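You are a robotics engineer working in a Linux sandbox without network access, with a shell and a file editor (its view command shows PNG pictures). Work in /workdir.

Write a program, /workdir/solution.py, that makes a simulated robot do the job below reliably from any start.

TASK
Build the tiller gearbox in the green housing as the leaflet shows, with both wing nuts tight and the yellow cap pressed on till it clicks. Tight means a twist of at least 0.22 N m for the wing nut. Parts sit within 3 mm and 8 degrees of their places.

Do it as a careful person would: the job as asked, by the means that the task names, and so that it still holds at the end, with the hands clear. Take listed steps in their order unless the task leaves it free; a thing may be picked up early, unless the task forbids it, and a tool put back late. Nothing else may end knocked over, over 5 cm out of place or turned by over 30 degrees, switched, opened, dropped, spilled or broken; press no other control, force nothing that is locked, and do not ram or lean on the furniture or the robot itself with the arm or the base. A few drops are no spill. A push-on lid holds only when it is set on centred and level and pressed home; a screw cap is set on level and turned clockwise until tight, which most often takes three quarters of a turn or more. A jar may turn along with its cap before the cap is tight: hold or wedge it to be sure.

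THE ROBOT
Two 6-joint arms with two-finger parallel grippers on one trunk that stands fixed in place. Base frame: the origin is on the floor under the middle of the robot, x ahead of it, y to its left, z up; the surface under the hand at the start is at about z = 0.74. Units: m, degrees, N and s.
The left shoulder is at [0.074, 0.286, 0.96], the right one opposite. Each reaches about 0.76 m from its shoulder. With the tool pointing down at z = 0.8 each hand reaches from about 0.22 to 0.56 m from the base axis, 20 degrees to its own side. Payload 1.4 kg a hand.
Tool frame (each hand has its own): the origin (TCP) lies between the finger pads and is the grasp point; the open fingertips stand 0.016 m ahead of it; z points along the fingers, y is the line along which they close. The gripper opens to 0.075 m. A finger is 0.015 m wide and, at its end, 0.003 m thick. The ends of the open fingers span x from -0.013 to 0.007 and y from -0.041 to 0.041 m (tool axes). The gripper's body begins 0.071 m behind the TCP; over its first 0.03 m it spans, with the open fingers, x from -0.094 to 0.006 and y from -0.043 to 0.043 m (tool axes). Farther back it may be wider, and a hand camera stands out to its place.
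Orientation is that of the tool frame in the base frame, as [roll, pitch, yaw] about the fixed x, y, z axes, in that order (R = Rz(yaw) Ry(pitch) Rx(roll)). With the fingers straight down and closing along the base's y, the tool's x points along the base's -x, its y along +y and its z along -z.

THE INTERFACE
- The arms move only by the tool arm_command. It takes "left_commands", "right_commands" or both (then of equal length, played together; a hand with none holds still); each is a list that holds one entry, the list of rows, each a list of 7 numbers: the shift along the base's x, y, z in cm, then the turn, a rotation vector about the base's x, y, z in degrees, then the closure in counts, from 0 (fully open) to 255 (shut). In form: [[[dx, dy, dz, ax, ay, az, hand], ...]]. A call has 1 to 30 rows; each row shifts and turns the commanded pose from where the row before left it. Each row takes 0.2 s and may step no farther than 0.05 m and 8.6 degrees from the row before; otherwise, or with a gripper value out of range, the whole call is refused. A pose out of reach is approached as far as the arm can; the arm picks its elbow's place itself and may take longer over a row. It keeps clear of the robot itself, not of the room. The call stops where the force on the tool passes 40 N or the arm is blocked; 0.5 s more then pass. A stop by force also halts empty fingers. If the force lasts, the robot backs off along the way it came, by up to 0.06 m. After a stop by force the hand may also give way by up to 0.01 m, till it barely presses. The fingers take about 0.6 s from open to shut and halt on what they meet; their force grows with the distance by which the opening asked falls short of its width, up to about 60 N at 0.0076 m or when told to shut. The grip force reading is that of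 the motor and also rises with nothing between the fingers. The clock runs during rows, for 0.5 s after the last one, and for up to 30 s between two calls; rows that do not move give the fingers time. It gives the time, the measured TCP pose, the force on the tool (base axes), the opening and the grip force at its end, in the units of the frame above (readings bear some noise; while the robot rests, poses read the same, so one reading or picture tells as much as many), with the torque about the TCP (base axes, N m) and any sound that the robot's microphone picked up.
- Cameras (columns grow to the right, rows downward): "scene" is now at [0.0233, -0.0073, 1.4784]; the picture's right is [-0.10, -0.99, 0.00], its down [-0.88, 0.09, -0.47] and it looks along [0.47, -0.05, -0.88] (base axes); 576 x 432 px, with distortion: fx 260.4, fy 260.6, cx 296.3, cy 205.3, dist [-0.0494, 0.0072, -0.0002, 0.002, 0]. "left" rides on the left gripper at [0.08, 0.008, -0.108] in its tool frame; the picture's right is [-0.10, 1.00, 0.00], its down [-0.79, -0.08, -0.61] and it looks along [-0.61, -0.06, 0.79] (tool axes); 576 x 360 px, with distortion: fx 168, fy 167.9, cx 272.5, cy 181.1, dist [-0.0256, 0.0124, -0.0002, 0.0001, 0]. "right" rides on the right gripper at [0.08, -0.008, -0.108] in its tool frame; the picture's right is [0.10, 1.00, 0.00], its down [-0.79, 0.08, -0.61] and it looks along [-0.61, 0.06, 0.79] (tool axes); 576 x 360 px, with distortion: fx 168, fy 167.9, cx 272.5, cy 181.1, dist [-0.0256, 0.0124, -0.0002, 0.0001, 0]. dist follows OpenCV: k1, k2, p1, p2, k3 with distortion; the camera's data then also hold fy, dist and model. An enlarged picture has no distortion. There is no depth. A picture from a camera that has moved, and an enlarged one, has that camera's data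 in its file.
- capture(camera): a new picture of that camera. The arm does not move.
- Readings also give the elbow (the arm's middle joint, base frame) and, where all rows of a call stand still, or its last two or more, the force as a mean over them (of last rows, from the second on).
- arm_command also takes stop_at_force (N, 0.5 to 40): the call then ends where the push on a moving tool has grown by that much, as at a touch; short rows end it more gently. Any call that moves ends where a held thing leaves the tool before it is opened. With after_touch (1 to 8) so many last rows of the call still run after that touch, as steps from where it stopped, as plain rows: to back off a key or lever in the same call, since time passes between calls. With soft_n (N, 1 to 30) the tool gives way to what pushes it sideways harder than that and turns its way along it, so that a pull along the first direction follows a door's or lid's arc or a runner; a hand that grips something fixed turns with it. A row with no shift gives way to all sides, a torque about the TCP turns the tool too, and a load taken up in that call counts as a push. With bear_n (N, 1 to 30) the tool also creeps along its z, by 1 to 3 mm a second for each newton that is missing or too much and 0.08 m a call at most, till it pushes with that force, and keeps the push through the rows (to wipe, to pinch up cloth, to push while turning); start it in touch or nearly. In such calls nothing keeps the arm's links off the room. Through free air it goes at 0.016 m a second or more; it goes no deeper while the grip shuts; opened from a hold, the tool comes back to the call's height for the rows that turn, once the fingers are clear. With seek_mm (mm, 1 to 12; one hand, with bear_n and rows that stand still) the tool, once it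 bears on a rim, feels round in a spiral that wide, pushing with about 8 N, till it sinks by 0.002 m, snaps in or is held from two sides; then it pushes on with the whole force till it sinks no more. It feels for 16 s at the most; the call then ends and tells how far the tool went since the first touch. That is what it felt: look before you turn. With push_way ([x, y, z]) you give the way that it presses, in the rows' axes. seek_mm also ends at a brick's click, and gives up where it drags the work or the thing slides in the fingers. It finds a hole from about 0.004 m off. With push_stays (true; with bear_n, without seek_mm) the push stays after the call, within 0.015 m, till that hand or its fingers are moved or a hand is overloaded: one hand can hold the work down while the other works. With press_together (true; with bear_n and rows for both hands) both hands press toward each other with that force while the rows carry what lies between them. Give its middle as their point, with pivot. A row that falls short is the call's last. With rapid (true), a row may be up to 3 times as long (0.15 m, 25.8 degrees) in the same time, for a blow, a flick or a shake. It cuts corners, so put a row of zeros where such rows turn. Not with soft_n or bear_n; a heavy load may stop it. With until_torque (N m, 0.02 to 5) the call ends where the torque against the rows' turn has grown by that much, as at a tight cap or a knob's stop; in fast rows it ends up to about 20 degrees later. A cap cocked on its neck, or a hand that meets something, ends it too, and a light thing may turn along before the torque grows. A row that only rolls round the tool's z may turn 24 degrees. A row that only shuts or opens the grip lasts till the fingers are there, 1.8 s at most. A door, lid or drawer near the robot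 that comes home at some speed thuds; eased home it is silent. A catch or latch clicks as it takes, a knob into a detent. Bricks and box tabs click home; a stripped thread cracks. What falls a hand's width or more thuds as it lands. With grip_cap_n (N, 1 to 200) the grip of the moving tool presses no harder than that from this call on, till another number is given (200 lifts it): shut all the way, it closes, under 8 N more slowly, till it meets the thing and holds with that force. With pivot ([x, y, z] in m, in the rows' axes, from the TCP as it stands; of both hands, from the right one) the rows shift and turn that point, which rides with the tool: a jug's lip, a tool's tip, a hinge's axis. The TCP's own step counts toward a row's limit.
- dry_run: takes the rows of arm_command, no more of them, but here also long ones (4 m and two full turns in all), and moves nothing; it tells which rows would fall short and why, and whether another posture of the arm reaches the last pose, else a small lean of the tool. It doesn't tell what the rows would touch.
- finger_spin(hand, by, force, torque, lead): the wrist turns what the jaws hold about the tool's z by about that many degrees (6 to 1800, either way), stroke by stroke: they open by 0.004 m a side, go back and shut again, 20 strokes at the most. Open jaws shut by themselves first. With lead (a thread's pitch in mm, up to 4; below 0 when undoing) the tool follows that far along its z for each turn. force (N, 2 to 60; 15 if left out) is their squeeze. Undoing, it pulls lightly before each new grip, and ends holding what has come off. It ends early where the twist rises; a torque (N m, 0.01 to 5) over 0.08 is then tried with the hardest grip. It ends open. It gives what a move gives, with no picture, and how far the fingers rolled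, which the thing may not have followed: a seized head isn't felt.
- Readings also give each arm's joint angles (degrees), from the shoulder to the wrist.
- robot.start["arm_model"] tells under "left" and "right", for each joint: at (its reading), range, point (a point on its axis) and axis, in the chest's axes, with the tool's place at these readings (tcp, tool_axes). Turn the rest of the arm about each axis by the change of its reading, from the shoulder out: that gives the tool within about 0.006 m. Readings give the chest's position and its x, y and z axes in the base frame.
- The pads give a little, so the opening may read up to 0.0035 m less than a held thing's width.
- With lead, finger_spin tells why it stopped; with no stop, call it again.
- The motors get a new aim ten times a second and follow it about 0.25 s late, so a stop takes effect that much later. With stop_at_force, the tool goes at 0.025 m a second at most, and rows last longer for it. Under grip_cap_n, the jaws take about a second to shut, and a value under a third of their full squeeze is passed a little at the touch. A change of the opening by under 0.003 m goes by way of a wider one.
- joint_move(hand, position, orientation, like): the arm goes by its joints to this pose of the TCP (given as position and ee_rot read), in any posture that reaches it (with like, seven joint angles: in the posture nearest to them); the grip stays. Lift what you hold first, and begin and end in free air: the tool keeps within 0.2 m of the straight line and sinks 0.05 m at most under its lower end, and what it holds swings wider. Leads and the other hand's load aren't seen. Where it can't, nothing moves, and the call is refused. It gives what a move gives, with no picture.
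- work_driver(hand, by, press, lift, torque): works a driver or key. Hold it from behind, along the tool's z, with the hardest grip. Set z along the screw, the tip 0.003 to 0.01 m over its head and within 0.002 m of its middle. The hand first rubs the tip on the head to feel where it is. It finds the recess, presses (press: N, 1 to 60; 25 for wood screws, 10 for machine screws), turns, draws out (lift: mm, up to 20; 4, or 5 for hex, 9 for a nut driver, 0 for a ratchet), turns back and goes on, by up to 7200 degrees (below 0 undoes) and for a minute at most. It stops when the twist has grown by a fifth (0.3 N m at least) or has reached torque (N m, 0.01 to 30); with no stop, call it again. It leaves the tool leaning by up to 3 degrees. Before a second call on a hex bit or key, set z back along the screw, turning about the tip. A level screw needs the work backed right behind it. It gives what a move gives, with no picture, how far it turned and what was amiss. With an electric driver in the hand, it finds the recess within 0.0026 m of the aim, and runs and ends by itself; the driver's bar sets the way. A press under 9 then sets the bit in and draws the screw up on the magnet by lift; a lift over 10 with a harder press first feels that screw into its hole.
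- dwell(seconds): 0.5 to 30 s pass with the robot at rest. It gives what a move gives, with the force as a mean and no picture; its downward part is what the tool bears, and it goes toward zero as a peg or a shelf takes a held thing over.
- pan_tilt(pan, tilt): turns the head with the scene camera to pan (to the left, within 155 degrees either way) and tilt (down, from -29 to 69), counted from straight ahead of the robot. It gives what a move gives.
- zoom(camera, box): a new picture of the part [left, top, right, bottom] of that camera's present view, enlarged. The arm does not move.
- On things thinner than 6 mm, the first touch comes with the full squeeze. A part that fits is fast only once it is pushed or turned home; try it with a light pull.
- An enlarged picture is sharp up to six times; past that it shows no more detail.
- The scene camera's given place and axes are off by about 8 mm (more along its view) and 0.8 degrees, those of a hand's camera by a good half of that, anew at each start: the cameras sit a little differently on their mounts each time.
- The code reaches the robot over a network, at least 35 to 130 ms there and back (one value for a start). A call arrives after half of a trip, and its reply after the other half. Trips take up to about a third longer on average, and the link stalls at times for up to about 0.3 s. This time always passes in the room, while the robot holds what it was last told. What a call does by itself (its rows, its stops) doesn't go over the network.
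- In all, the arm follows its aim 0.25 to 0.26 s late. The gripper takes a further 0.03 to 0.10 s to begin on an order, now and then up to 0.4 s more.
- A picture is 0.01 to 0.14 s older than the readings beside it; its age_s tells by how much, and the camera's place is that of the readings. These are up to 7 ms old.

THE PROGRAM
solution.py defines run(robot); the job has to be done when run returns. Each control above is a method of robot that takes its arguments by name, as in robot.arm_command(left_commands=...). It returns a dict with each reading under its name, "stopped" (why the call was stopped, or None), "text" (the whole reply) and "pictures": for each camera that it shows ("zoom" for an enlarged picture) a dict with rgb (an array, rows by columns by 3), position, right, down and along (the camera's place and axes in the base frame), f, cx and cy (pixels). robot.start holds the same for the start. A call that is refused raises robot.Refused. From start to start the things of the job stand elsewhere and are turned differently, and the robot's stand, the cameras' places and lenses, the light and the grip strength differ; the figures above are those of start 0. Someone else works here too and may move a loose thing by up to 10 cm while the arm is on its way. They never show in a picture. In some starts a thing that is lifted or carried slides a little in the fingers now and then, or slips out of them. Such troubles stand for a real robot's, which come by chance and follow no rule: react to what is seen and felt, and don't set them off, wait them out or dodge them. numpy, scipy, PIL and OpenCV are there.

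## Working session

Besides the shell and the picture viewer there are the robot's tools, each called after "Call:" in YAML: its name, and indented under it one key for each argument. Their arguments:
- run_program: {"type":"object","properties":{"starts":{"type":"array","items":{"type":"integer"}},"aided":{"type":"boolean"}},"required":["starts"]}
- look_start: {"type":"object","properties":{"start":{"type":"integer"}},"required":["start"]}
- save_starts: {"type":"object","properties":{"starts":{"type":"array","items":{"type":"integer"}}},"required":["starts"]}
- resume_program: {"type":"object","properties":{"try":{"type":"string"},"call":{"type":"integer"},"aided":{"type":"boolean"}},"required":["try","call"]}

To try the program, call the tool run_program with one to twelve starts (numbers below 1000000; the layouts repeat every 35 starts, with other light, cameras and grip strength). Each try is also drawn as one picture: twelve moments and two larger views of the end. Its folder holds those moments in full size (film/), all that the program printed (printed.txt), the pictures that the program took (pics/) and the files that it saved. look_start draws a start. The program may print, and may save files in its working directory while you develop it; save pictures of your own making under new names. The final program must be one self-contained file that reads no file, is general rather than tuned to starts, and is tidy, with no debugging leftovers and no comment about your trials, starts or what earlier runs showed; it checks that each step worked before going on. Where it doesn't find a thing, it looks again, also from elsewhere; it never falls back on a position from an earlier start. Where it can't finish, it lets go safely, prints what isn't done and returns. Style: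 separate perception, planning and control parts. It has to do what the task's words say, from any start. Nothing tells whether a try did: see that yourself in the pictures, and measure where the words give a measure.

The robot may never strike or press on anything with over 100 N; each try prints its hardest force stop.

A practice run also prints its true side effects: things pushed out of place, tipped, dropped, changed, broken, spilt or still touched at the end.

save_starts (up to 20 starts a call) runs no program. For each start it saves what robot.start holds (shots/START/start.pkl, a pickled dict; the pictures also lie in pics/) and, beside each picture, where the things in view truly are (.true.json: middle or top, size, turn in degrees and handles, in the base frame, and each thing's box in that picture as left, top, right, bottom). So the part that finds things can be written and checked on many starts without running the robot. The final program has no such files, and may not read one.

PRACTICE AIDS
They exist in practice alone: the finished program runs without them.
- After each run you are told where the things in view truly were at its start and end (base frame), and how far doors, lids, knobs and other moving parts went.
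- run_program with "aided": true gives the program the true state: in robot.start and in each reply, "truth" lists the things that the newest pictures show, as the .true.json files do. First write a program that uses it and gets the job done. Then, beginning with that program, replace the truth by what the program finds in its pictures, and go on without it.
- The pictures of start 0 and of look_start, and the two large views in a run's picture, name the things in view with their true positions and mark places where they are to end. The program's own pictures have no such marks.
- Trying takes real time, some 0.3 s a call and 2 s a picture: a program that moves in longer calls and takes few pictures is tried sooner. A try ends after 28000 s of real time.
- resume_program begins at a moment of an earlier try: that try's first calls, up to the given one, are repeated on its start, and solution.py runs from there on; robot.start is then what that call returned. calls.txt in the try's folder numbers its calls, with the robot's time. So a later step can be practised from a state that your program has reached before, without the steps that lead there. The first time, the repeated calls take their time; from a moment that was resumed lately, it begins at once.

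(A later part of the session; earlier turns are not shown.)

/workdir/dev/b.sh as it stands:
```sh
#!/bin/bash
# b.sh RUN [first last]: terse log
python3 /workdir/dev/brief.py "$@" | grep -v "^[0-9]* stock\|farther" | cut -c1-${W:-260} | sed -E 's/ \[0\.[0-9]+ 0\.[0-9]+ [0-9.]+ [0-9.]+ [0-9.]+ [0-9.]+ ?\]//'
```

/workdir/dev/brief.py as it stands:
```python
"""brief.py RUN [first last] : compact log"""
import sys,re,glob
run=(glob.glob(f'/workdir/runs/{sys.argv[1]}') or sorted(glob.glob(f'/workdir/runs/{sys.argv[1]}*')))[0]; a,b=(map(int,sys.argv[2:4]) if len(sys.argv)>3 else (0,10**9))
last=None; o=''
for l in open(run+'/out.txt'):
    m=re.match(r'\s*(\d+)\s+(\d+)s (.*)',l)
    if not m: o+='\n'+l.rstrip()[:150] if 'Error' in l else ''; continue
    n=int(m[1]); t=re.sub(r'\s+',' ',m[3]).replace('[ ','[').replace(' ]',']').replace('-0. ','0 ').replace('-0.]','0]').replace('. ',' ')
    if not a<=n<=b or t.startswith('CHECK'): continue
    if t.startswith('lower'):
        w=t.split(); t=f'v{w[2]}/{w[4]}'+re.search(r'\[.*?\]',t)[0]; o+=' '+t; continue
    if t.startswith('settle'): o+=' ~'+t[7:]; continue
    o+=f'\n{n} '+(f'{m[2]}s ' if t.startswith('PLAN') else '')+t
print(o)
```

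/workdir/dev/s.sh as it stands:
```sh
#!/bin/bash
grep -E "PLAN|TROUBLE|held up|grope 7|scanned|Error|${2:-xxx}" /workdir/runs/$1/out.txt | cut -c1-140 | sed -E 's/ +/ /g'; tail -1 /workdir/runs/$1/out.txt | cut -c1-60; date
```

```bash
cd /workdir; dev/s.sh 059_start68;  dev/s.sh 059_start55
```

```text
 30 47s PLAN input bush right cost 0.7 bush [ 0.427 -0.395 0.76 ] lean 0 
 55 93s PLAN middle bush right cost 0.7 bush [ 0.445 -0.308 0.76 ] lean 0 
 76 126s PLAN output bush right cost 0.7 bush [ 0.293 -0.432 0.76 ] lean 1 
 96 160s PLAN input pinion right cost 1.7 input pinion [ 0.548 -0.073 0.781] lean 20 
 118 194s PLAN double gear right cost 0.7 double gear [ 0.315 -0.179 0.782] lean 0 
 139 225s PLAN output gear right cost 4.4 output gear [ 0.461 -0.119 0.775] lean 14 
 167 264s PLAN far dowel right cost 0.7 dowel [ 0.542 -0.191 0.752] lean 0 
 191 296s PLAN near dowel left cost 0.7 dowel [0.257 0.008 0.752] lean 0 
 218 328s PLAN gasket left cost 1.4 gasket [0.25 0.236 0.758] lean 5 
 248 383s grope 7.5 [-0.6 0.6 -7.3] [0.5 0. 2. ]
 250 386s PLAN cover left cost 0.8 cover [0.449 0.153 0.762] lean 0 
 285 479s grope 7.5 [ 1.5 0. -18.9] [-0.8 -0.7 -1.1]
 290 505s grope 7.5 [ 1. 0.5 -18.9] [-1.5 0.6 -0.8]
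 290 505s held up at 18.2
 299 537s grope 7.5 [ 1.4 0.5 -19.3] [-0.8 0.7 -0.4]
 299 537s held up at 19.3
 309 570s grope 7.5 [ 1.2 0.1 -19.4] [-1.5 1.8 -0.1]
 309 570s held up at 18.8
 318 607s grope 7.5 [ 1.8 1.2 -18. ] [-1.4 -0.2 -0.2]
 318 607s held up at 18.8
 327 643s grope 7.5 [ 0.7 -0.2 -19.9] [-0.2 2.3 -1.2]
 327 643s held up at 19.9
 337 679s grope 7.5 [ 2.2 1.7 -17.7] [-1.7 -1.3 -0.3]
 337 679s held up at 18.1
 346 710s grope 7.5 [ 1.8 -1.2 -18.9] [-0.8 1.8 -1. ]
 346 710s held up at 18.9
 355 745s grope 7.5 [ 1.5 1.7 -17.4] [-2.7 2.9 -1.2]
 355 745s held up at 18.4
 364 780s grope 7.5 [ 1.9 0.4 -18.6] [-0.5 1.3 -0.7]
 364 780s held up at 20.4
 373 818s grope 7.5 [ 1.1 0.3 -17.6] [-1.7 1.8 0. ]
 373 818s held up at 17.8
 382 857s grope 7.5 [ -0.2 -1.2 -19.9] [-0.4 1.1 0. ]
 382 857s held up at 18.8
 391 895s grope 7.5 [ 3.1 2. -17.6] [-2.5 -1.7 1.5]
 391 895s held up at 17.9
 391 895s TROUBLE cover the cover does not go in
 419 938s PLAN cover left cost 2.7 cover [0.45 0.149 0.762] lean 0 
 450 997s PLAN left wing nut right cost 7.9 wing nut [ 0.207 -0.164 0.749] lean 20 [ 0.309 -0.515 0.74 ]
 466 1023s PLAN left wing nut right cost 2.9 wing nut [ 0.309 -0.517 0.749] lean 10 
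 533 1163s PLAN right wing nut right cost 11.3 wing nut [ 0.197 -0.11 0.749] lean 25 [ 0.309 -0.515 0.74 ]
 548 1192s PLAN right wing nut right cost 1.7 wing nut [ 0.31 -0.516 0.749] lean 5 
 612 1326s PLAN cap right cost 1.5 cap [ 0.47 -0.467 0.753] lean 1 
 634 1379s check 0.63 268 [-0.9 -0.4  1.2  0.4 -0.3  0. ]
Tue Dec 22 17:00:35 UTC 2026
 30 46s PLAN input bush left cost 1.0 bush [ 0.396 -0.057 0.751] lean 5 
 64 102s PLAN middle bush right cost 2.6 bush [ 0.51 -0.319 0.76 ] lean 25 
 72 116s PLAN middle bush right cost 2.9 bush [ 0.51 -0.319 0.76 ] lean 25 
 94 152s PLAN output bush right cost 21.4 bush [ 0.708 -0.402 0.751] lean 44 
 120 188s PLAN input pinion left cost 1.2 input pinion [ 0.361 -0.004 0.781] lean 10 
 143 223s PLAN double gear right cost 8.4 double gear [ 0.724 -0.302 0.773] lean 50 
 168 264s PLAN output gear right cost 2.3 output gear [ 0.512 -0.442 0.785] lean 25 
 192 294s PLAN far dowel left cost 3.5 dowel [ 0.428 -0.103 0.752] lean 31 
 217 320s PLAN near dowel right cost 1.3 dowel [ 0.462 -0.355 0.761] lean 10 
 245 358s PLAN gasket left cost 1.6 gasket [0.394 0.33 0.758] lean 10 
 279 408s PLAN cover left cost 3.1 cover [0.62 0.399 0.762] lean 30 
 282 414s TROUBLE cover the cover is not where it was seen
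 300 432s PLAN cover left cost 4.3 cover [0.575 0.44 0.762] lean 25 
 331 509s grope 7.5 [-0. 1.2 -9.4] [-4.3 4.1 -2.5]
 331 509s held up at 10.8
 340 534s grope 7.5 [ 0.3 0.4 -9.6] [-1.8 0.9 -2. ]
 340 534s held up at 12.1
 349 565s grope 7.5 [ 0.5 -1.7 -8.9] [-1.5 1.7 -0.6]
 349 565s held up at 10.9
 359 596s grope 7.5 [ -2. -0.9 -10.3] [-0.4 -0.6 -3. ]
 359 596s held up at 12.3
 368 622s PLAN left wing nut left cost 12.8 wing nut [0.672 0.226 0.75 ] lean 41 
 483 815s PLAN right wing nut right cost 15.3 wing nut [0.638 0.003 0.75 ] lean 32 [ 0.638 -0.077 0.74 ]
 508 857s TROUBLE right wing nut no hand can take the wing nut to its place
 525 896s scanned [ 0.634 -0.012 0.748] []
 525 904s TROUBLE right wing nut no hand can take the wing nut to its place
 543 950s scanned [ 0.634 -0.012 0.748] ['wing nut']
 546 957s scanned [0.583 0.099 0.75 ] []
 546 964s TROUBLE right wing nut no hand can take the wing nut to its place
 564 1007s scanned [0.583 0.099 0.75 ] ['wing nut']
 567 1019s scanned [ 0.582 -0.041 0.75 ] ['wing nut']
 571 1032s scanned [0.336 0.282 0.75 ] ['wing nut']
 573 1040s scanned [0.333 0.11 0.74 ] ['wing nut']
 578 1052s scanned [ 0.332 -0.09 0.74 ] ['wing nut']
 580 1059s scanned [ 0.331 -0.29 0.74 ] ['wing nut']
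 582 1065s scanned [ 0.33 -0.49 0.74] ['wing nut']
 585 1071s scanned [0.514 0.309 0.74 ] ['wing nut']
 587 1078s scanned [0.513 0.109 0.74 ] ['wing nut']
 590 1086s scanned [ 0.512 -0.091 0.74 ] ['wing nut']
 593 1091s scanned [ 0.511 -0.291 0.74 ] ['wing nut']
 595 1095s scanned [ 0.51 -0.491 0.74 ] ['wing nut']
 597 1101s scanned [ 0.711 -0.292 0.74 ] ['wing nut']
 597 1107s TROUBLE right wing nut no hand can take the wing nut to its place
 615 1152s scanned [0.583 0.099 0.75 ] ['wing nut']
 618 1166s scanned [ 0.582 -0.041 0.75 ] ['wing nut']
 621 1179s scanned [0.336 0.282 0.75 ] ['wing nut']
 624 1193s scanned [0.333 0.11 0.74 ] ['wing nut']
 629 1206s scanned [ 0.332 -0.09 0.74 ] ['wing nut']
 631 1211s scanned [ 0.331 -0.29 0.74 ] ['wing nut']
 634 1217s scanned [ 0.33 -0.49 0.74] ['wing nut']
 637 1222s scanned [0.514 0.309 0.74 ] ['wing nut']
 639 1224s scanned [0.513 0.109 0.74 ] ['wing nut']
 642 1231s scanned [ 0.512 -0.091 0.74 ] ['wing nut']
 644 1235s scanned [ 0.511 -0.291 0.74 ] ['wing nut']
 647 1240s scanned [ 0.51 -0.491 0.74 ] ['wing nut']
 649 1245s scanned [ 0.711 -0.292 0.74 ] ['wing nut']
 649 1245s scanned [ 0.711 -0.292  0.74 ] ['wing nut']
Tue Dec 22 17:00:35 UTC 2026
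```

```bash
cd /workdir; ls; wc -l src/*; cat dev/opt.json
```

```text
dev
keep
pics
runs
shots
solution.py
src
start0
tools
view
   146 src/a_geometry.py
   211 src/b_solids.py
   147 src/c_parts.py
    61 src/c_robot.py
    80 src/c_seats.py
   317 src/d_vision.py
   385 src/e_scene.py
    91 src/f_kinematics.py
   306 src/g_planner.py
   243 src/h_arm.py
   490 src/i_handling.py
   131 src/j_job.py
  2608 total
{"troubles": 9, "minutes": 25}
```

```bash
cd /workdir; W=200 dev/b.sh 059_start68 235 300
```

```text
 ~[0 -0.9 0.6 -0.1 -0.9 1.2]
236 held gasket 0.75 318 [0 -0.1 -0.4 -0.4 0.2 0]
237 fix 0.66 361 [0.4 1.9 0.3 0.6 -0.6 0.1]
238 witness 0.62 0.42 215 [-0.1 -0.1 -0.1] [0.6 0.2 0.2 -0.2 -0.3 -0.1] [2.17 0.38 4.07 1.75 2.84 0.92] v34.0/30.3[-1.1 0] v27.9/23.3[-1.4 0.5]
241 grope 3 [-1.5 -0.8 -20.9] [-0.7 0.9 -0.9] v16.3/13.9[-1.8 0.6] v7.8/6.9[-1.4 -0.9] v6.4/-0.1[-1.4 0.8]
245 grope 3 [-1.6 1.2 -6.8] [-0.3 0.5 2.8]
246 grope 4.5 [0.2 0.4 -7.3] [-0.4 -0.1 1.6]
247 grope 6 [-1 1.2 -7.4] [0.4 -1 1.6]
248 grope 7.5 [-0.6 0.6 -7.3] [0.5 0 2.]
250 fix 0.63 233 [-1.6 -0.3 2.4 0.7 -0.1 0]
250 check 0.77 297 [-0.2 -0.1 -0.2 0.4 0 0.2]
250 386s PLAN cover left cost 0.8 cover [0.449 0.153 0.762] lean 0 
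252 find cover 0.70 759 [0.2 3.6 -4.3 1 -0.5 0.3]
254 find cover 0.70 734 [-1.1 -0.4 1.4 0.3 0.1 -0.1] ~[0.8 -1.3 0.] ~[0.9 -1.7 1.2] ~[0.4 0.5 -0.9]
258 gripped 27.6 of 27.6
261 held cover 0.68 680 [-0.5 -0.4 0 0.2 -0.1 -0.2]
263 held cover 0.66 690 [0.1 0.1 -0.1 -0.1 0.3 0.]
264 fix 0.70 480 [2.7 0.5 2.2 -0.5 -0.2 0.1]
265 witness 0.68 0.63 478 [-0.2 0.4 0.4] [1.7 -1.3 -0.2 0.1 0.7 0.2] ~[3.7 -3 1 3.8 -3 2.9] ~[2.6 -1.1 1.2 3.1 -1.1 2.4] ~[0.6 0.3 0.5 0.3 0.3 0.2]
269 held cover 0.67 681 [-0.3 0.2 -0.1 -0.1 -0.5 -0.2]
270 fix 0.70 464 [0.7 0.7 1.1 -0.2 0.3 0.2]
271 witness 0.66 0.63 477 [-0.2 0.4 0.4] [0.1 -0.3 -1.2 -0.1 0.6 0.1] v36.5/37.6[-0.3 1.8] v32.7/30.6[-1.5 1.] v32.1/23.6[-1.1 2.3]
275 grope 3 [-0.7 2 -30.9] [-0.1 -0.8 -1.2]
276 grope 4.5 [2.3 1.8 -29.1] [-3.1 3.2 -3.7] v28.6/22.1[0.2 1.4]
278 grope 3 [1.6 1.7 -27.2] [-0.6 -1.1 -2.2]
279 grope 4.5 [3.7 1.7 -26.4] [-0.3 -1.6 -0.8]
280 grope 6 [5 1.6 -22.4] [-0.7 -0.3 -2.5] v22.1/15.4[2.1 1.1]
282 grope 3 [1.4 0.4 -20.7] [-0.9 -0.1 -0.8]
283 grope 4.5 [1.2 0 -19.9] [1 -1.1 -0.7]
284 grope 6 [1.7 0 -19.9] [-1.7 1.6 -1.2]
285 grope 7.5 [1.5 0 -18.9] [-0.8 -0.7 -1.1] v18.2/11.9[0.7 0.5]
287 grope 3 [0.4 0.3 -18.5] [-1.5 2.4 -1.7]
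288 grope 4.5 [0.6 0.3 -18.6] [-0.5 2.1 -0.6]
289 grope 6 [1 0.6 -18.8] [-0.6 1.6 -1.5]
290 grope 7.5 [1 0.5 -18.9] [-1.5 0.6 -0.8]
290 held up at 18.2
292 held cover 0.23 679 [-1.5 0.3 1.5 -0.1 -2.5 -3.4]
293 fix 0.65 413 [0.6 0.5 1 -0.2 0.7 0.3]
294 witness 0.57 0.16 407 [-0.2 0 -0.3] [0.5 -2.7 -0.7 0.3 -1.1 0.6] [2.9 0.64 6.72 2.87 2.93 1.43] v19.3/14.3[1.7 1.]
296 grope 3 [1.3 0.5 -18.9] [-1.4 2 -3.2]
297 grope 4.5 [1.4 0.6 -18.8] [-3.7 5.9 -2.5]
298 grope 6 [1.3 0.7 -18.9] [-1 0.1 0.]
299 grope 7.5 [1.4 0.5 -19.3] [-0.8 0.7 -0.4]
299 held up at 19.3
```

```bash
cd /workdir; cat src/i_handling.py
```

```text
# ======================================================================================
# Control: handling one part
# ======================================================================================

# Where to try a part that is held up: mm aside, the direction from the camera's line of sight, degrees of turn.
TAPS = [(0, 0, 0), (0, 0, 0), (1.5, 0, 0.6), (1.5, 180, -0.6), (3, 0, 0), (3, 180, 0), (1.5, 90, -0.6), (1.5, 270, 0.6),
        (0, 0, 1.2), (0, 0, -1.2), (4.5, 0, 0), (4.5, 180, 0)]


class Hand:
    """An arm at work on the bench, steered by its camera."""

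    def __init__(self, arm, head, bench, planner):
        self.arm, self.head, self.bench, self.planner = arm, head, bench, planner
        self.part = self.held = self.hold = self.source = None
        self.aligned, self.depth_doubt, self.way_back = False, 0.0, []

    # ---------------------------------------------------------------- looking

    def fix(self, around=None):
        """Look at the housing and take from it where the tool truly is."""
        arm, housing = self.arm, self.bench.housing
        wide = not self.aligned or self.part and self.part.kind in LARGE_KINDS
        view = arm.look(housing.middle if around is None else around, 0.2 if wide else 0.125)
        view.blockers += [(part.shape, part.T) for part in self.bench.loose if part is not self.part]
        view.blockers += [(self.part.shape, arm.T @ self.held)] if self.part else []
        shape, sigma = self.bench.assembly(), freedom(20, 8)
        fit = refine([view], shape, housing.T, sigma, (8, 5, 3, 2)) if self.aligned else Fit(housing.T)
        if fit.score < 0.55:
            guesses = [raised(turned_about(housing.T, housing.middle, turn(UP, a)), z)
                       for a in (-5, -2.5, 0, 2.5, 5) for z in (-0.02, 0, 0.02)]
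            rough = locate(view, shape, guesses, 0.06, sigma, keep=5)
            fit = max(fit, refine([view], shape, rough.T, sigma, (10, 6, 4, 3, 2)), key=lambda f: f.score)
        LOG("fix", "%.2f" % fit.score, fit.count, (difference(fit.T, housing.T) * [1e3, 1e3, 1e3, 57, 57, 57]).round(1), (np.sqrt(np.diag(fit.doubt)) * [1e3, 1e3, 1e3, 57, 57, 57]).round(2))
        if fit.score < 0.4:
            raise Trouble("the hand's camera does not find the housing")
        arm.reconcile(housing.T, fit.T, shape.middle, fit.doubt)
        self.aligned = True
        view.pose, view.blockers = arm.T @ arm.mount, [(Gripper(arm.opening), arm.T)]
        return view

    def sight(self, part, within):
        """Look for a loose part near its known pose, and bring that pose and the arm's into agreement; tells if it is plain to see."""
        kind, lean = part.kind, 1.5 if min(part.tilt, 180 - part.tilt) < 6 else 8
        view = self.bench.furnish(self.arm.look(part.middle, max(part.shape.reach + within, 0.03) * 1.5), [part])
        fit = follow_part(view.for_parts(), kind, part.T, within, freedom(8, (lean, lean, 10)))
        seen = kind.alike(fit.T, part.T)
        LOG("find", kind.name, "%.2f" % fit.score, fit.count, (difference(seen, part.T) * [1e3, 1e3, 1e3, 57, 57, 57]).round(1))
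        if fit.score < 0.58 * kind.sure:
            raise Lost("the " + kind.name + " is not where it was seen")
        doubt = freedom((3, 3, 1.5), (2 * lean, 2 * lean, 30))
        if np.linalg.norm(seen[:2, 3] - part.T[:2, 3]) > 0.014 or angle_between(seen[:3, 2], part.T[:3, 2]) > 9:
            doubt *= [10, 10, 3, 10, 10, 10]
        part.T = self.arm.reconcile(part.T, seen, part.shape.middle, np.diag(doubt ** 2), depth_blur(view, kind, seen))
        return fit.score > 1.2 * kind.sure

    def witness(self):
        """Let the scene camera tell where a large held part is, since that hides the housing from the hand."""
        arm, housing, shape, T = self.arm, self.bench.housing, self.part.shape, self.arm.T @ self.held
        view = self.head.look(housing.middle + 0.03 * UP, 0.14)
        view.blockers = [(Gripper(arm.opening), arm.T), (shape, T)]
        base = refine([view], self.bench.assembly(), housing.T, freedom(0.5, 0.02), (3, 2))
        view.pose = housing.T @ inv(base.T) @ view.pose
        fit = refine([view], shape, T, freedom(3, 1.5), (10, 6, 4, 3, 2), but=T)
        LOG("witness %.2f %.2f" % (base.score, fit.score), fit.count, (difference(base.T, housing.T)[:3] / MM).round(1), (difference(fit.T, T) * [1e3, 1e3, 1e3, 57, 57, 57]).round(1), (np.sqrt(np.diag(fit.doubt)) * [1e3, 1e3, 1e3, 57, 57, 57]).round(2))
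        if fit.score > 0.3:
            arm.reconcile(fit.T, T, shape.middle, fit.doubt + np.diag(freedom(0.2, 0.1) ** 2))

    def inspect(self):
        """Measure how the part sits in the fingers, unless it is hidden; it may have slid, swung or turned between the pads."""
        arm, part, sigma = self.arm, self.part, freedom((3, 1, 3), (2, 6, 6))
        if arm.opening < self.hold.width - 5 * MM:
            raise Trouble("the " + part.kind.name + " has slipped out of the fingers")
        view = arm.look(apply(arm.T @ self.held, part.shape.middle), part.shape.reach * 1.5 + 0.006)
        view.pose, view.blockers = arm.mount, [(Gripper(self.hold.width), np.eye(4))]
        whole = len(view.edges_of(part.shape, self.held)[0])
        view.blockers += [(thing.shape, inv(arm.T) @ thing.T) for thing in self.bench.things if thing is not part]
        if len(view.edges_of(part.shape, self.held)[0]) < 0.6 * whole:
            LOG("held part hidden", whole, len(view.edges_of(part.shape, self.held)[0]))
            return
        fit = follow_part(view, part.kind, self.held, 0.006, sigma)
        if fit.score < 0.47:
            step = min(np.degrees(5 * MM / part.shape.reach), 10)
            guesses = [turned_about(self.held, self.hold.pad, turn([0, 1, 0], k * step)) for k in range(-5, 6)]
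            guesses += [self.held @ spun(spin) for spin in range(-45, 46, 10) if part.kind is NUT]
            wider = find_part(view, part.kind, guesses, 0.012, sigma, normal=None)
            fit = wider if wider.score > fit.score + 0.03 else fit
        fit.T = part.kind.alike(fit.T, self.held)
        LOG("held", part.kind.name, "%.2f" % fit.score, fit.count, (difference(fit.T, self.held) * [1e3, 1e3, 1e3, 57, 57, 57]).round(1))
        if fit.score > 0.32:
            blur = depth_blur(view, part.kind, fit.T)
            moved = apply(fit.T, part.shape.middle) - apply(self.held, part.shape.middle)
            farther = unit(blur) * (moved @ unit(blur))
            self.depth_doubt += 2 * np.sum((moved - farther) ** 2)
            doubted = blur @ blur / (blur @ blur + self.depth_doubt)
            self.held, self.depth_doubt = shifted(fit.T, -doubted * farther), self.depth_doubt * doubted
            LOG("   farther %.1f doubted %.2f" % (moved @ unit(blur) / MM, doubted))

    # ---------------------------------------------------------------- moving

    def travel(self, goal, opening=None):
        """Go to a pose by a clear way, with the fingers at an opening if they are empty."""
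        arm = self.arm
        path = self.planner.route(arm, goal, max(opening or 0, arm.opening), self.part, self.part and self.held)
        arm.closure = arm.closure if opening is None else closure_for(opening)
        arm.sag = arm.sag.clip(-0.01, 0.01)
        arm.move(path + [goal])
        self.way_back = path[:-4:-1]

    def align(self):
        """Learn the arm's errors from looks at the housing in several postures."""
        middle, base = self.bench.housing.middle, self.arm.kinematics.base
        for yaw, pitch in ((45, 0), (0, 25), (-45, 10)):
            R = tool_rotation(heading(middle - base) + yaw * np.sign(base[1]), pitch)
            goal = pose(middle + 0.17 * UP + R[:, 0] * [0.03, 0.03, 0] - R[:, 2] * [0.13, 0.13, 0], R)
            self.travel(self.arm.true_pose(self.planner.lifted(self.arm, goal, 0)))
            self.fix()

    def park(self):
        if np.linalg.norm(self.arm.miss(self.arm.home, np.zeros(3))) > 0.04:
            self.travel(self.arm.home)

    def pick(self, transfer):
        """Take a part and lift it clear of what it stood on; returns False if it lies too unlike the plan for that."""
        arm, part, hold, grip = self.arm, transfer.part, transfer.hold, transfer.grip
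        opening = self.planner.opening(part, part.T @ grip, hold)
        self.travel(backed(part.T @ grip, BACK_OFF), opening)
        planned = part.T
        plain = self.sight(part, 0.02)
        shift, angle = gap(part.T, planned)
        if shift > 0.014 or angle > 9:
            return False
        if np.linalg.norm(arm.miss(backed(part.T @ grip, BACK_OFF), hold.pad)) > 7 * MM:
            arm.move([backed(part.T @ grip, BACK_OFF - 0.008)], 0.3)
            self.sight(part, 0.005)
        with contextlib.suppress(Short):
            arm.settle([backed(part.T @ grip, d) for d in (0.022, 0)], hold.pad, 1.3 * MM)
        if hold.scrapes:
            arm.lower(part.T @ grip, hold.pad, -5 * MM, 2.5 * MM)
        held = inv(arm.T) @ part.T
        if np.linalg.norm(arm.miss(part.T @ grip, hold.pad)) < 5 * MM:
            arm.follow([0])
            if arm.opening > hold.width + 2 * MM:
                arm.follow([opening, *(arm.aim_for(raised(part.T @ grip, 3.5 * MM), shake) for shake in arm.FADING), 0])
        LOG("gripped %.1f of %.1f" % (arm.opening / MM, hold.width / MM))
        if not -4 * MM < arm.opening - hold.width < 2 * MM:
            self.back_off(opening)
            raise (Trouble if plain else Lost)("the fingers missed the " + part.kind.name)
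        self.part, self.hold, self.source, self.depth_doubt = part, hold, part.T, (2.5 * MM) ** 2
        self.held = shifted(held, [0, -apply(held, hold.at)[1], 0])
        up = raised(arm.T, LIFT)
        for _ in range(4):
            with contextlib.suppress(Short):
                arm.move([up], 0.2)
                arm.learn(up, 0.6)
            if arm.miss(up, hold.pad)[2] < 6 * MM:
                break
        if arm.miss(up, hold.pad)[2] > 0.7 * LIFT:
            self.part = None
            self.back_off(opening)
            raise Lost("the " + part.kind.name + " is stuck")
        self.inspect()
        return True

    def drag(self, transfer):
        """Draw a part over the table under the shut fingertips. It may turn on the way, so it is to be found anew."""
        arm, part, grip, tip = self.arm, transfer.part, transfer.grip, TIP_Z * MM * UP
        self.travel(raised(part.T @ grip, 0.02), 0)
        self.sight(part, 0.02)
        arm.settle([raised(part.T @ grip, 6 * MM)], tip, 1.5 * MM)
        left = arm.lower(part.T @ grip, tip, -9 * MM)
        arm.move([raised(T @ grip, left - 6 * MM) for T in (part.T, transfer.goal)], 0.1)
        arm.move([raised(transfer.goal @ grip, 0.025)], 0.25)
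        self.bench.parts.remove(part)

    def back_off(self, opening):
        """Stop pressing, open the fingers and draw them back."""
        arm, here = self.arm, self.arm.T
        arm.sag = np.zeros(6)
        eased = arm.rows_through([here], 0.3)
        arm.follow(eased + [opening] + arm.rows_through([backed(here, BACK_OFF)] * 2, 0.25, eased[-1]))

    def release(self, T):
        """Let go of the held part, which is to come to rest at the pose T."""
        self.part.T, self.part = T, None
        with contextlib.suppress(Short):
            self.back_off(self.hold.width + 7 * MM)

    def put_down(self, goal):
        """Lower the held part till it is borne, or can tip onto its face, and let go of it."""
        arm, part = self.arm, self.part
        self.travel(raised(goal, LIFT) @ inv(self.held))
        if tips_upright(part.kind, goal):
            arm.settle([goal @ inv(self.held)], self.held[:3, 3], 3 * MM)
        else:
            arm.settle([raised(goal, 8 * MM) @ inv(self.held)], self.held[:3, 3], 2 * MM)
            arm.lower(goal @ inv(self.held), self.held[:3, 3], -8 * MM)
        self.release(goal if goal is self.source else come_to_rest(part.kind, arm.T @ self.held))

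    def withdraw(self, as_it_came):
        """Get clear of whatever the hand was at, with the part if that is still in the fingers."""
        arm = self.arm
        if self.part:
            arm.send([0])
            if arm.opening < self.hold.width - 5 * MM:
                self.bench.parts.remove(self.part)
                self.part = None
        if as_it_came:
            arm.move(self.way_back if self.way_back and gap(arm.T, self.way_back[0])[0] < 0.06 else [raised(arm.T, 0.02)], 0.4)
        elif self.part:
            arm.sag, out = np.zeros(6), way_out(arm.T, arm.opening)
            arm.move([out, arm.true_pose(self.planner.lifted(arm, out, min(arm.T[2, 3] + 0.05, TABLE_Z + 0.16)))], 0.25)
        elif hand_room(arm.T, arm.opening, self.bench.things) < 0.011:
            self.back_off(min(arm.opening + 7 * MM, 0.06))

    def scan(self, goal, point, doubtful):
        """Look at a place from close by, for doubtful finds and for new ones; returns those that stay in doubt."""
        self.travel(goal, 0.075)
        view = self.arm.look(point, 0.16)
        self.bench.confirm(view, doubtful)
        return doubtful + self.bench.detect([view])

    def meshed(self, seat, goal):
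        """The goal with the held gear turned so that its teeth fall between those of the gear before it."""
        if seat.kind not in MESHES:
            return goal
        kind, there, here = MESHES[seat.kind]
        before, line = next(part for part in self.bench.parts if part.kind is kind), self.bench.housing.T
        wanted = 180 + 180 / here + spin_between(before.T, line) * there / here
        return goal @ spun(wrap(wanted + spin_between(goal, line), 360 / here))

    def bring(self, transfer):
        """Bring the held part over its seat; returns the goal, turned as the part and the hand need it."""
        seat, goal = transfer.seat, transfer.goal
        if not seat.spins:
            goal = self.meshed(seat, goal @ spun(spin_between(goal, goal @ transfer.grip @ self.held)))
        self.travel(raised(goal, seat.travel + 0.011) @ inv(self.held))
        self.measure()
        return self.meshed(seat, goal)

    def measure(self):
        """Find anew where the held part is against the housing."""
        self.inspect()
        self.fix()
        if self.part.kind in LARGE_KINDS:
            self.witness()

    def aside(self, reach, angle):
        """A level shift by some mm, at an angle to the camera's line of sight to the held part."""
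        sight = self.arm.T[:3, :3] @ (self.held[:3, 3] - self.arm.mount[:3, 3])
        return turn(UP, heading(sight) + angle) @ [reach * MM, 0, 0]

    def sound(self, seat, left):
        """Where the housing's face bears a small part, correct that part's distance from the camera by the height of it."""
        arm, lower = self.arm, left - seat.travel
        sight = unit(self.held[:3, 3] - arm.mount[:3, 3])
        slope = -(arm.T[:3, :3] @ sight)[2]
        if seat.kind not in (BUSH, DOWEL) or not -3 * MM < lower < 7 * MM:
            return False
        gain = self.depth_doubt * slope / (self.depth_doubt * slope ** 2 + (0.7 * MM) ** 2)
        self.held, self.depth_doubt = shifted(self.held, gain * lower * sight), self.depth_doubt * (1 - gain * slope)
        LOG("sounded %.1f -> %.1f" % (lower / MM, gain * lower / MM))
        return abs(gain * lower) > 1.2 * MM

    def grope(self, goal, level):
        """Slide the held part in growing rings over the rim that bears it at a level; tells whether it has sunk in."""
        arm, point, tool = self.arm, self.held[:3, 3], goal @ inv(self.held)
        centre = arm.miss(tool, point) * [1, 1, 0] + (level - 6 * MM) * UP
        for radius in (3, 4.5, 6, 7.5):
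            ring = [self.aside(radius, angle) for angle in range(0, 420, 24)] + [np.zeros(3)] * 2
            shakes = 0.7 * (-1) ** np.arange(len(ring))
            arm.follow([arm.aim_for(shifted(tool, centre + offset), shake) for offset, shake in zip(ring, shakes)] + [arm.aim_for(shifted(tool, centre))])
            miss = arm.miss(tool, point)
            LOG("grope", radius, (miss / MM).round(1), arm.force)
            if np.linalg.norm(miss[:2]) > 8 * MM:
                break
            if -miss[2] < level - 2.5 * MM:
                self.held = inv(arm.T) @ shifted(arm.T @ self.held, miss * [1, 1, 0])
                return True
            centre += miss * [0.5, 0.5, 0]
        return False

    def feel_in(self, seat, goal):
        """Lower the held part till it may be let go. Where it is held up, feel for the hole, or lift it and try anew."""
        arm, level, taps = self.arm, seat.travel, 0
        ends = np.array([(-STUD_X, 0, 0), (STUD_X, 0, 0)] if seat.spins else [(0, 0, 0)]) * MM
        on_teeth = 0.014 if seat.kind in MESHES else 0
        for _ in range(12):
            reach, angle, spin = TAPS[taps]
            if level < on_teeth:
                reach, spin = 0, wrap(taps * 0.382, 1) * seat.kind.period
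            target = shifted(goal, self.aside(reach, angle)) @ spun(spin)
            if level > seat.travel - 3 * MM:
                arm.settle([raised(target, max(level, seat.travel) + 3.5 * MM) @ inv(self.held)], apply(self.held, ends), 0.9 * MM)
            else:
                arm.place([raised(target, level + (6 if seat.spins else 3.5) * MM) @ inv(self.held)])
            if level > on_teeth:
                self.measure()
            left = arm.lower(target @ inv(self.held), self.held[:3, 3], 0.8 * MM)
            if left > seat.drop + 2 * MM and self.sound(seat, left):
                continue
            while left > max(seat.drop, on_teeth) and self.grope(target, left):
                left = arm.lower(target @ inv(self.held), self.held[:3, 3], 0.8 * MM)
            if left < seat.drop + 2 * MM and np.linalg.norm(arm.miss(goal @ inv(self.held), self.held[:3, 3])[:2]) < 8 * MM:
                return
            level, taps = left if left > seat.drop else seat.travel, 1 if left < level - 4 * MM else taps + 1
            LOG("held up at %.1f" % (left / MM))
        raise Trouble("the " + seat.name + " does not go in")

    def check(self, part, seat, goal):
        """See whether a part that was let go sits on its seat; if that is not plain, look from elsewhere and take the best look."""
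        def sits(fit, least, slack):
            off = difference(fit.T, goal) / slack
            return fit.score > least and np.linalg.norm(off[:2]) < 2.5 * MM and off[2] < 2.2 * MM and np.linalg.norm(off[3:5]) < 0.1

        middle, looks = apply(goal, part.shape.middle), []
        while len(looks) < 3 and not any(sits(fit, 0.37, 1) for fit, _ in looks):
            if looks:
                self.travel(self.planner.vantage(self.arm, middle))
            view = self.fix(middle)
            view = self.bench.furnish(self.arm.look(middle, 0.07) if part.shape.reach < 0.03 else view, [part])
            view = view if part.shape.colour == "steel" else view.for_parts()
            fits = [fit_part([view], part.kind, raised(goal, z * MM), freedom((0.7, 0.7, 4), (2, 2, 6)), spans=(6, 4, 3, 2)) for z in (0, 4, 8)]
            looks.append((max(fits, key=lambda fit: fit.score), view))
            LOG("check %.2f" % looks[-1][0].score, looks[-1][0].count, (difference(looks[-1][0].T, goal) * [1e3, 1e3, 1e3, 57, 57, 57]).round(1))
        fit, view = max(looks, key=lambda look: look[0].score + sits(look[0], 0.37, 1))
        part.T = fit.T if fit.score > 0.3 else part.T
        if not sits(fit, 0.3, 1.35):
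            raise Trouble("the " + seat.name + " is not on its seat")
        part.T, part.seat = small_wheel(view, fit.T) if part.kind is DOUBLE else fit.T, seat

    def press_home(self):
        """Press the held part down ever harder until it clicks."""
        arm, aim = self.arm, self.arm.aim
        for depth in np.arange(8, 57, 8) * MM:
            clicked = "snap" in arm.heard
            arm.follow([raised(aim, -depth)])
            LOG("press", depth / MM, arm.force)
            if clicked:
                return
        raise Trouble("the " + self.part.kind.name + " does not click")

    def insert(self, transfer):
        """Set the held part on its seat, press it home if it needs that, and let go of it."""
        part, seat, goal = self.part, transfer.seat, self.bring(transfer)
        self.arm.heard = ""
        self.feel_in(seat, goal)
        if seat.kind is CAP:
            self.press_home()
        self.release(self.arm.T @ self.held)
        self.check(part, seat, goal)


class NutTurner:
    """Turns a wing nut down its stud, stroke by stroke. Angles run clockwise from where the hand sets the nut on."""

    REST, LEAD, TORQUE = 7.5 * MM, 1.25 * MM, 0.4

    def __init__(self, hand, transfer):
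        self.hand, self.arm, self.transfer = hand, hand.arm, transfer
        self.nut, self.goal, self.long_end = transfer.part, transfer.goal, 187 if transfer.stroke == LONG_STROKE else 97
        self.angle = self.turned = self.height = 0.0

    @property
    def place(self):
        """The nut's pose on the stud if it had sunk as far as it has, but not turned."""
        return raised(self.goal, max(self.REST - self.LEAD * self.turned / 360, 0))

    @property
    def hub_angle(self):
        """The hand's angle at which the fingers stand along the wings; a quarter turn from it they face their tips."""
        return (heading(inv(self.hand.held)[:3, 1]) - 90 + self.turned) % 180

    def tool(self, angle, rise=0.0):
        return raised(self.place, rise) @ spun(-angle) @ inv(self.hand.held)

    def swing(self, end, rise, first=(), most=20, **options):
        """After some first steps, swing the hand about the stud by `most` degrees a row; tells whether a twist stopped it."""
        arm = self.arm
        q = arm.solve(np.array([self.tool(angle) for angle in np.linspace(self.angle, end, 13)]))
        travel = np.degrees(np.abs(np.diff(np.nan_to_num(q), axis=0)).sum(0)) / [5, 5, 5, 7, 7, 20]
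        angles = np.linspace(self.angle, end, 2 + int(max(*travel, abs(end - self.angle) / most)))
        stopped = arm.send([*first, *(arm.aim_for(self.tool(a, rise)) for a in angles[1:])], rapid=True, **options)["stopped"]
        self.angle = angles.mean() + spin_between(arm.T @ self.hand.held, self.goal @ spun(-angles.mean()))
        LOG("swing to %.0f: %.0f" % (end, self.angle), "turned %.0f" % self.turned, "w %.1f" % (arm.opening / MM), (arm.miss(self.tool(self.angle), self.hand.held[:3, 3]) / MM).round(1), arm.force, arm.torque)
        if stopped and "torque" not in stopped:
            raise Trouble("the arm was stopped: " + stopped)
        return bool(stopped)

    def twist(self, end, opening, most=20, press=2.5 * MM):
        """Grip the nut and turn it; tells whether the torque stopped the hand, which goes by the first row that turns."""
        start = self.angle
        tight = self.swing(end, -press, [opening], most, until_torque=self.TORQUE)
        self.turned += self.angle - start
        return tight

    def look(self):
        """Correct the count of turns by how the wings stand; returns by how much the nut lagged, None if it is not seen."""
        expected, sigma = self.place @ spun(-self.turned), freedom((3, 3, 1.5), (2, 2, 10))
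        view = self.hand.bench.furnish(self.arm.look(apply(expected, NUT.shape.middle), 0.035), [self.nut])
        fit = follow_part(view, NUT, expected, 0.005, sigma)
        if fit.score < 0.47:
            guesses = [expected @ spun(spin) for spin in np.arange(0, 180, 9)]
            fit = max(fit, find_part(view, NUT, guesses, 0.006, sigma, keep=5, normal=None), key=lambda f: f.score)
        lag = wrap(spin_between(expected, fit.T) - 60, 180) + 60
        LOG("   nut %.2f" % fit.score, ((fit.T[:3, 3] - self.goal[:3, 3]) / MM).round(1), "lag %.0f" % lag)
        if fit.score < 0.27:
            return None
        self.turned, self.height = self.turned - lag, fit.T[2, 3] - self.goal[2, 3]
        self.nut.T = self.place @ spun(-self.turned)
        return lag

    def regrip(self):
        """Let go, and swing the open fingers back to the hub or the wings' tips; returns by how much the nut had lagged."""
        lagged, askew = 0.0, 0
        for _ in range(6):
            self.swing(self.hub_angle % 90 + askew, MM, [self.arm.aim_for(self.tool(self.angle, MM)), NUT_OPENING])
            if np.linalg.norm(self.arm.miss(self.tool(self.angle, MM), self.hand.held[:3, 3])) > 3 * MM:
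                self.arm.settle([self.tool(self.angle, MM)], self.hand.held[:3, 3], 2 * MM)
            lag = self.look()
            lagged += lag or 0
            if lag is not None and abs(lag) < 9 and not askew:
                return lagged
            askew = 0 if lag is not None else askew + 10
        raise Lost("the wing nut is not on its stud")

    def start_thread(self):
        """Set the held nut on the stud and give it a first stroke; a light pull tells whether it has caught."""
        arm, hand, seat = self.arm, self.hand, self.transfer.seat
        self.goal = hand.bring(self.transfer)
        for reach, angle, _ in TAPS:
            target = shifted(self.goal, hand.aside(reach, angle))
            arm.settle([raised(target, seat.travel + 3.5 * MM) @ inv(hand.held)], hand.held[:3, 3], 0.9 * MM)
            hand.measure()
            arm.lower(target @ inv(hand.held), hand.held[:3, 3], 2 * MM)
            self.angle = self.turned = 0.0
            cocked = self.twist(self.long_end, 0, 12, 5 * MM)
            low = arm.T[2, 3]
            arm.place([self.tool(self.angle, 0.012)])
            LOG("pull: rose %.1f" % ((arm.T[2, 3] - low) / MM), arm.force)
            if arm.T[2, 3] - low < 6 * MM and not cocked:
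                self.nut.T, hand.part = self.place @ spun(-self.turned), None
                hand.held = inv(self.transfer.grip) @ spun(spin_between(inv(self.transfer.grip), hand.held))
                return
            self.swing(0, 0.012)
        raise Trouble("the " + seat.name + " does not catch on its thread")

    def come_back(self):
        """Bring the open hand to a nut that is on its stud already."""
        hand, sunk = self.hand, self.REST - np.clip(self.nut.T[2, 3] - self.goal[2, 3], 0, self.REST)
        hand.held, self.turned = inv(self.transfer.grip), 180 * round(2 * sunk / self.LEAD) + spin_between(self.nut.T, self.goal)
        hand.travel(self.tool(0, BACK_OFF), NUT_OPENING)
        hand.fix()
        self.arm.settle([self.tool(0, rise) for rise in (0.025, MM)], hand.held[:3, 3], 1.5 * MM)

    def run_down(self):
        """Turn the nut on till it is snug, and then till it withstands a slow stroke with the full squeeze."""
        self.regrip()
        snug = False
        for _ in range(50):
            if not snug:
                by_hub = abs(wrap(self.angle - self.hub_angle, 180)) < 45
                snug = self.twist(self.long_end, 0) if by_hub else self.twist(97, 0.033)
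                snug |= self.regrip() > 25
                continue
            stopped = self.twist(min(self.angle + 70, self.transfer.stroke), 0, 4)
            gripped = self.arm.opening > 0.012
            snug = gripped and stopped or self.regrip() > 20
            if gripped and snug:
                return
        raise Trouble("the wing nut does not go tight")

    def screw_on(self):
        """Fetch the nut, unless it is on its stud already, turn it tight, and see that it is down on the cover."""
        hand, off = self.hand, difference(self.nut.T, self.goal)
        if np.linalg.norm(off[:2]) < 7 * MM and self.nut.tilt < 12:
            self.come_back()
        elif hand.pick(self.transfer):
            self.start_thread()
        else:
            return
        self.run_down()
        hand.back_off(NUT_OPENING)
        height = self.height
        self.look()
        if min(height, self.height) > 3.5 * MM:
            raise Trouble("the wing nut binds before it is down")
        self.nut.seat = self.transfer.seat
```

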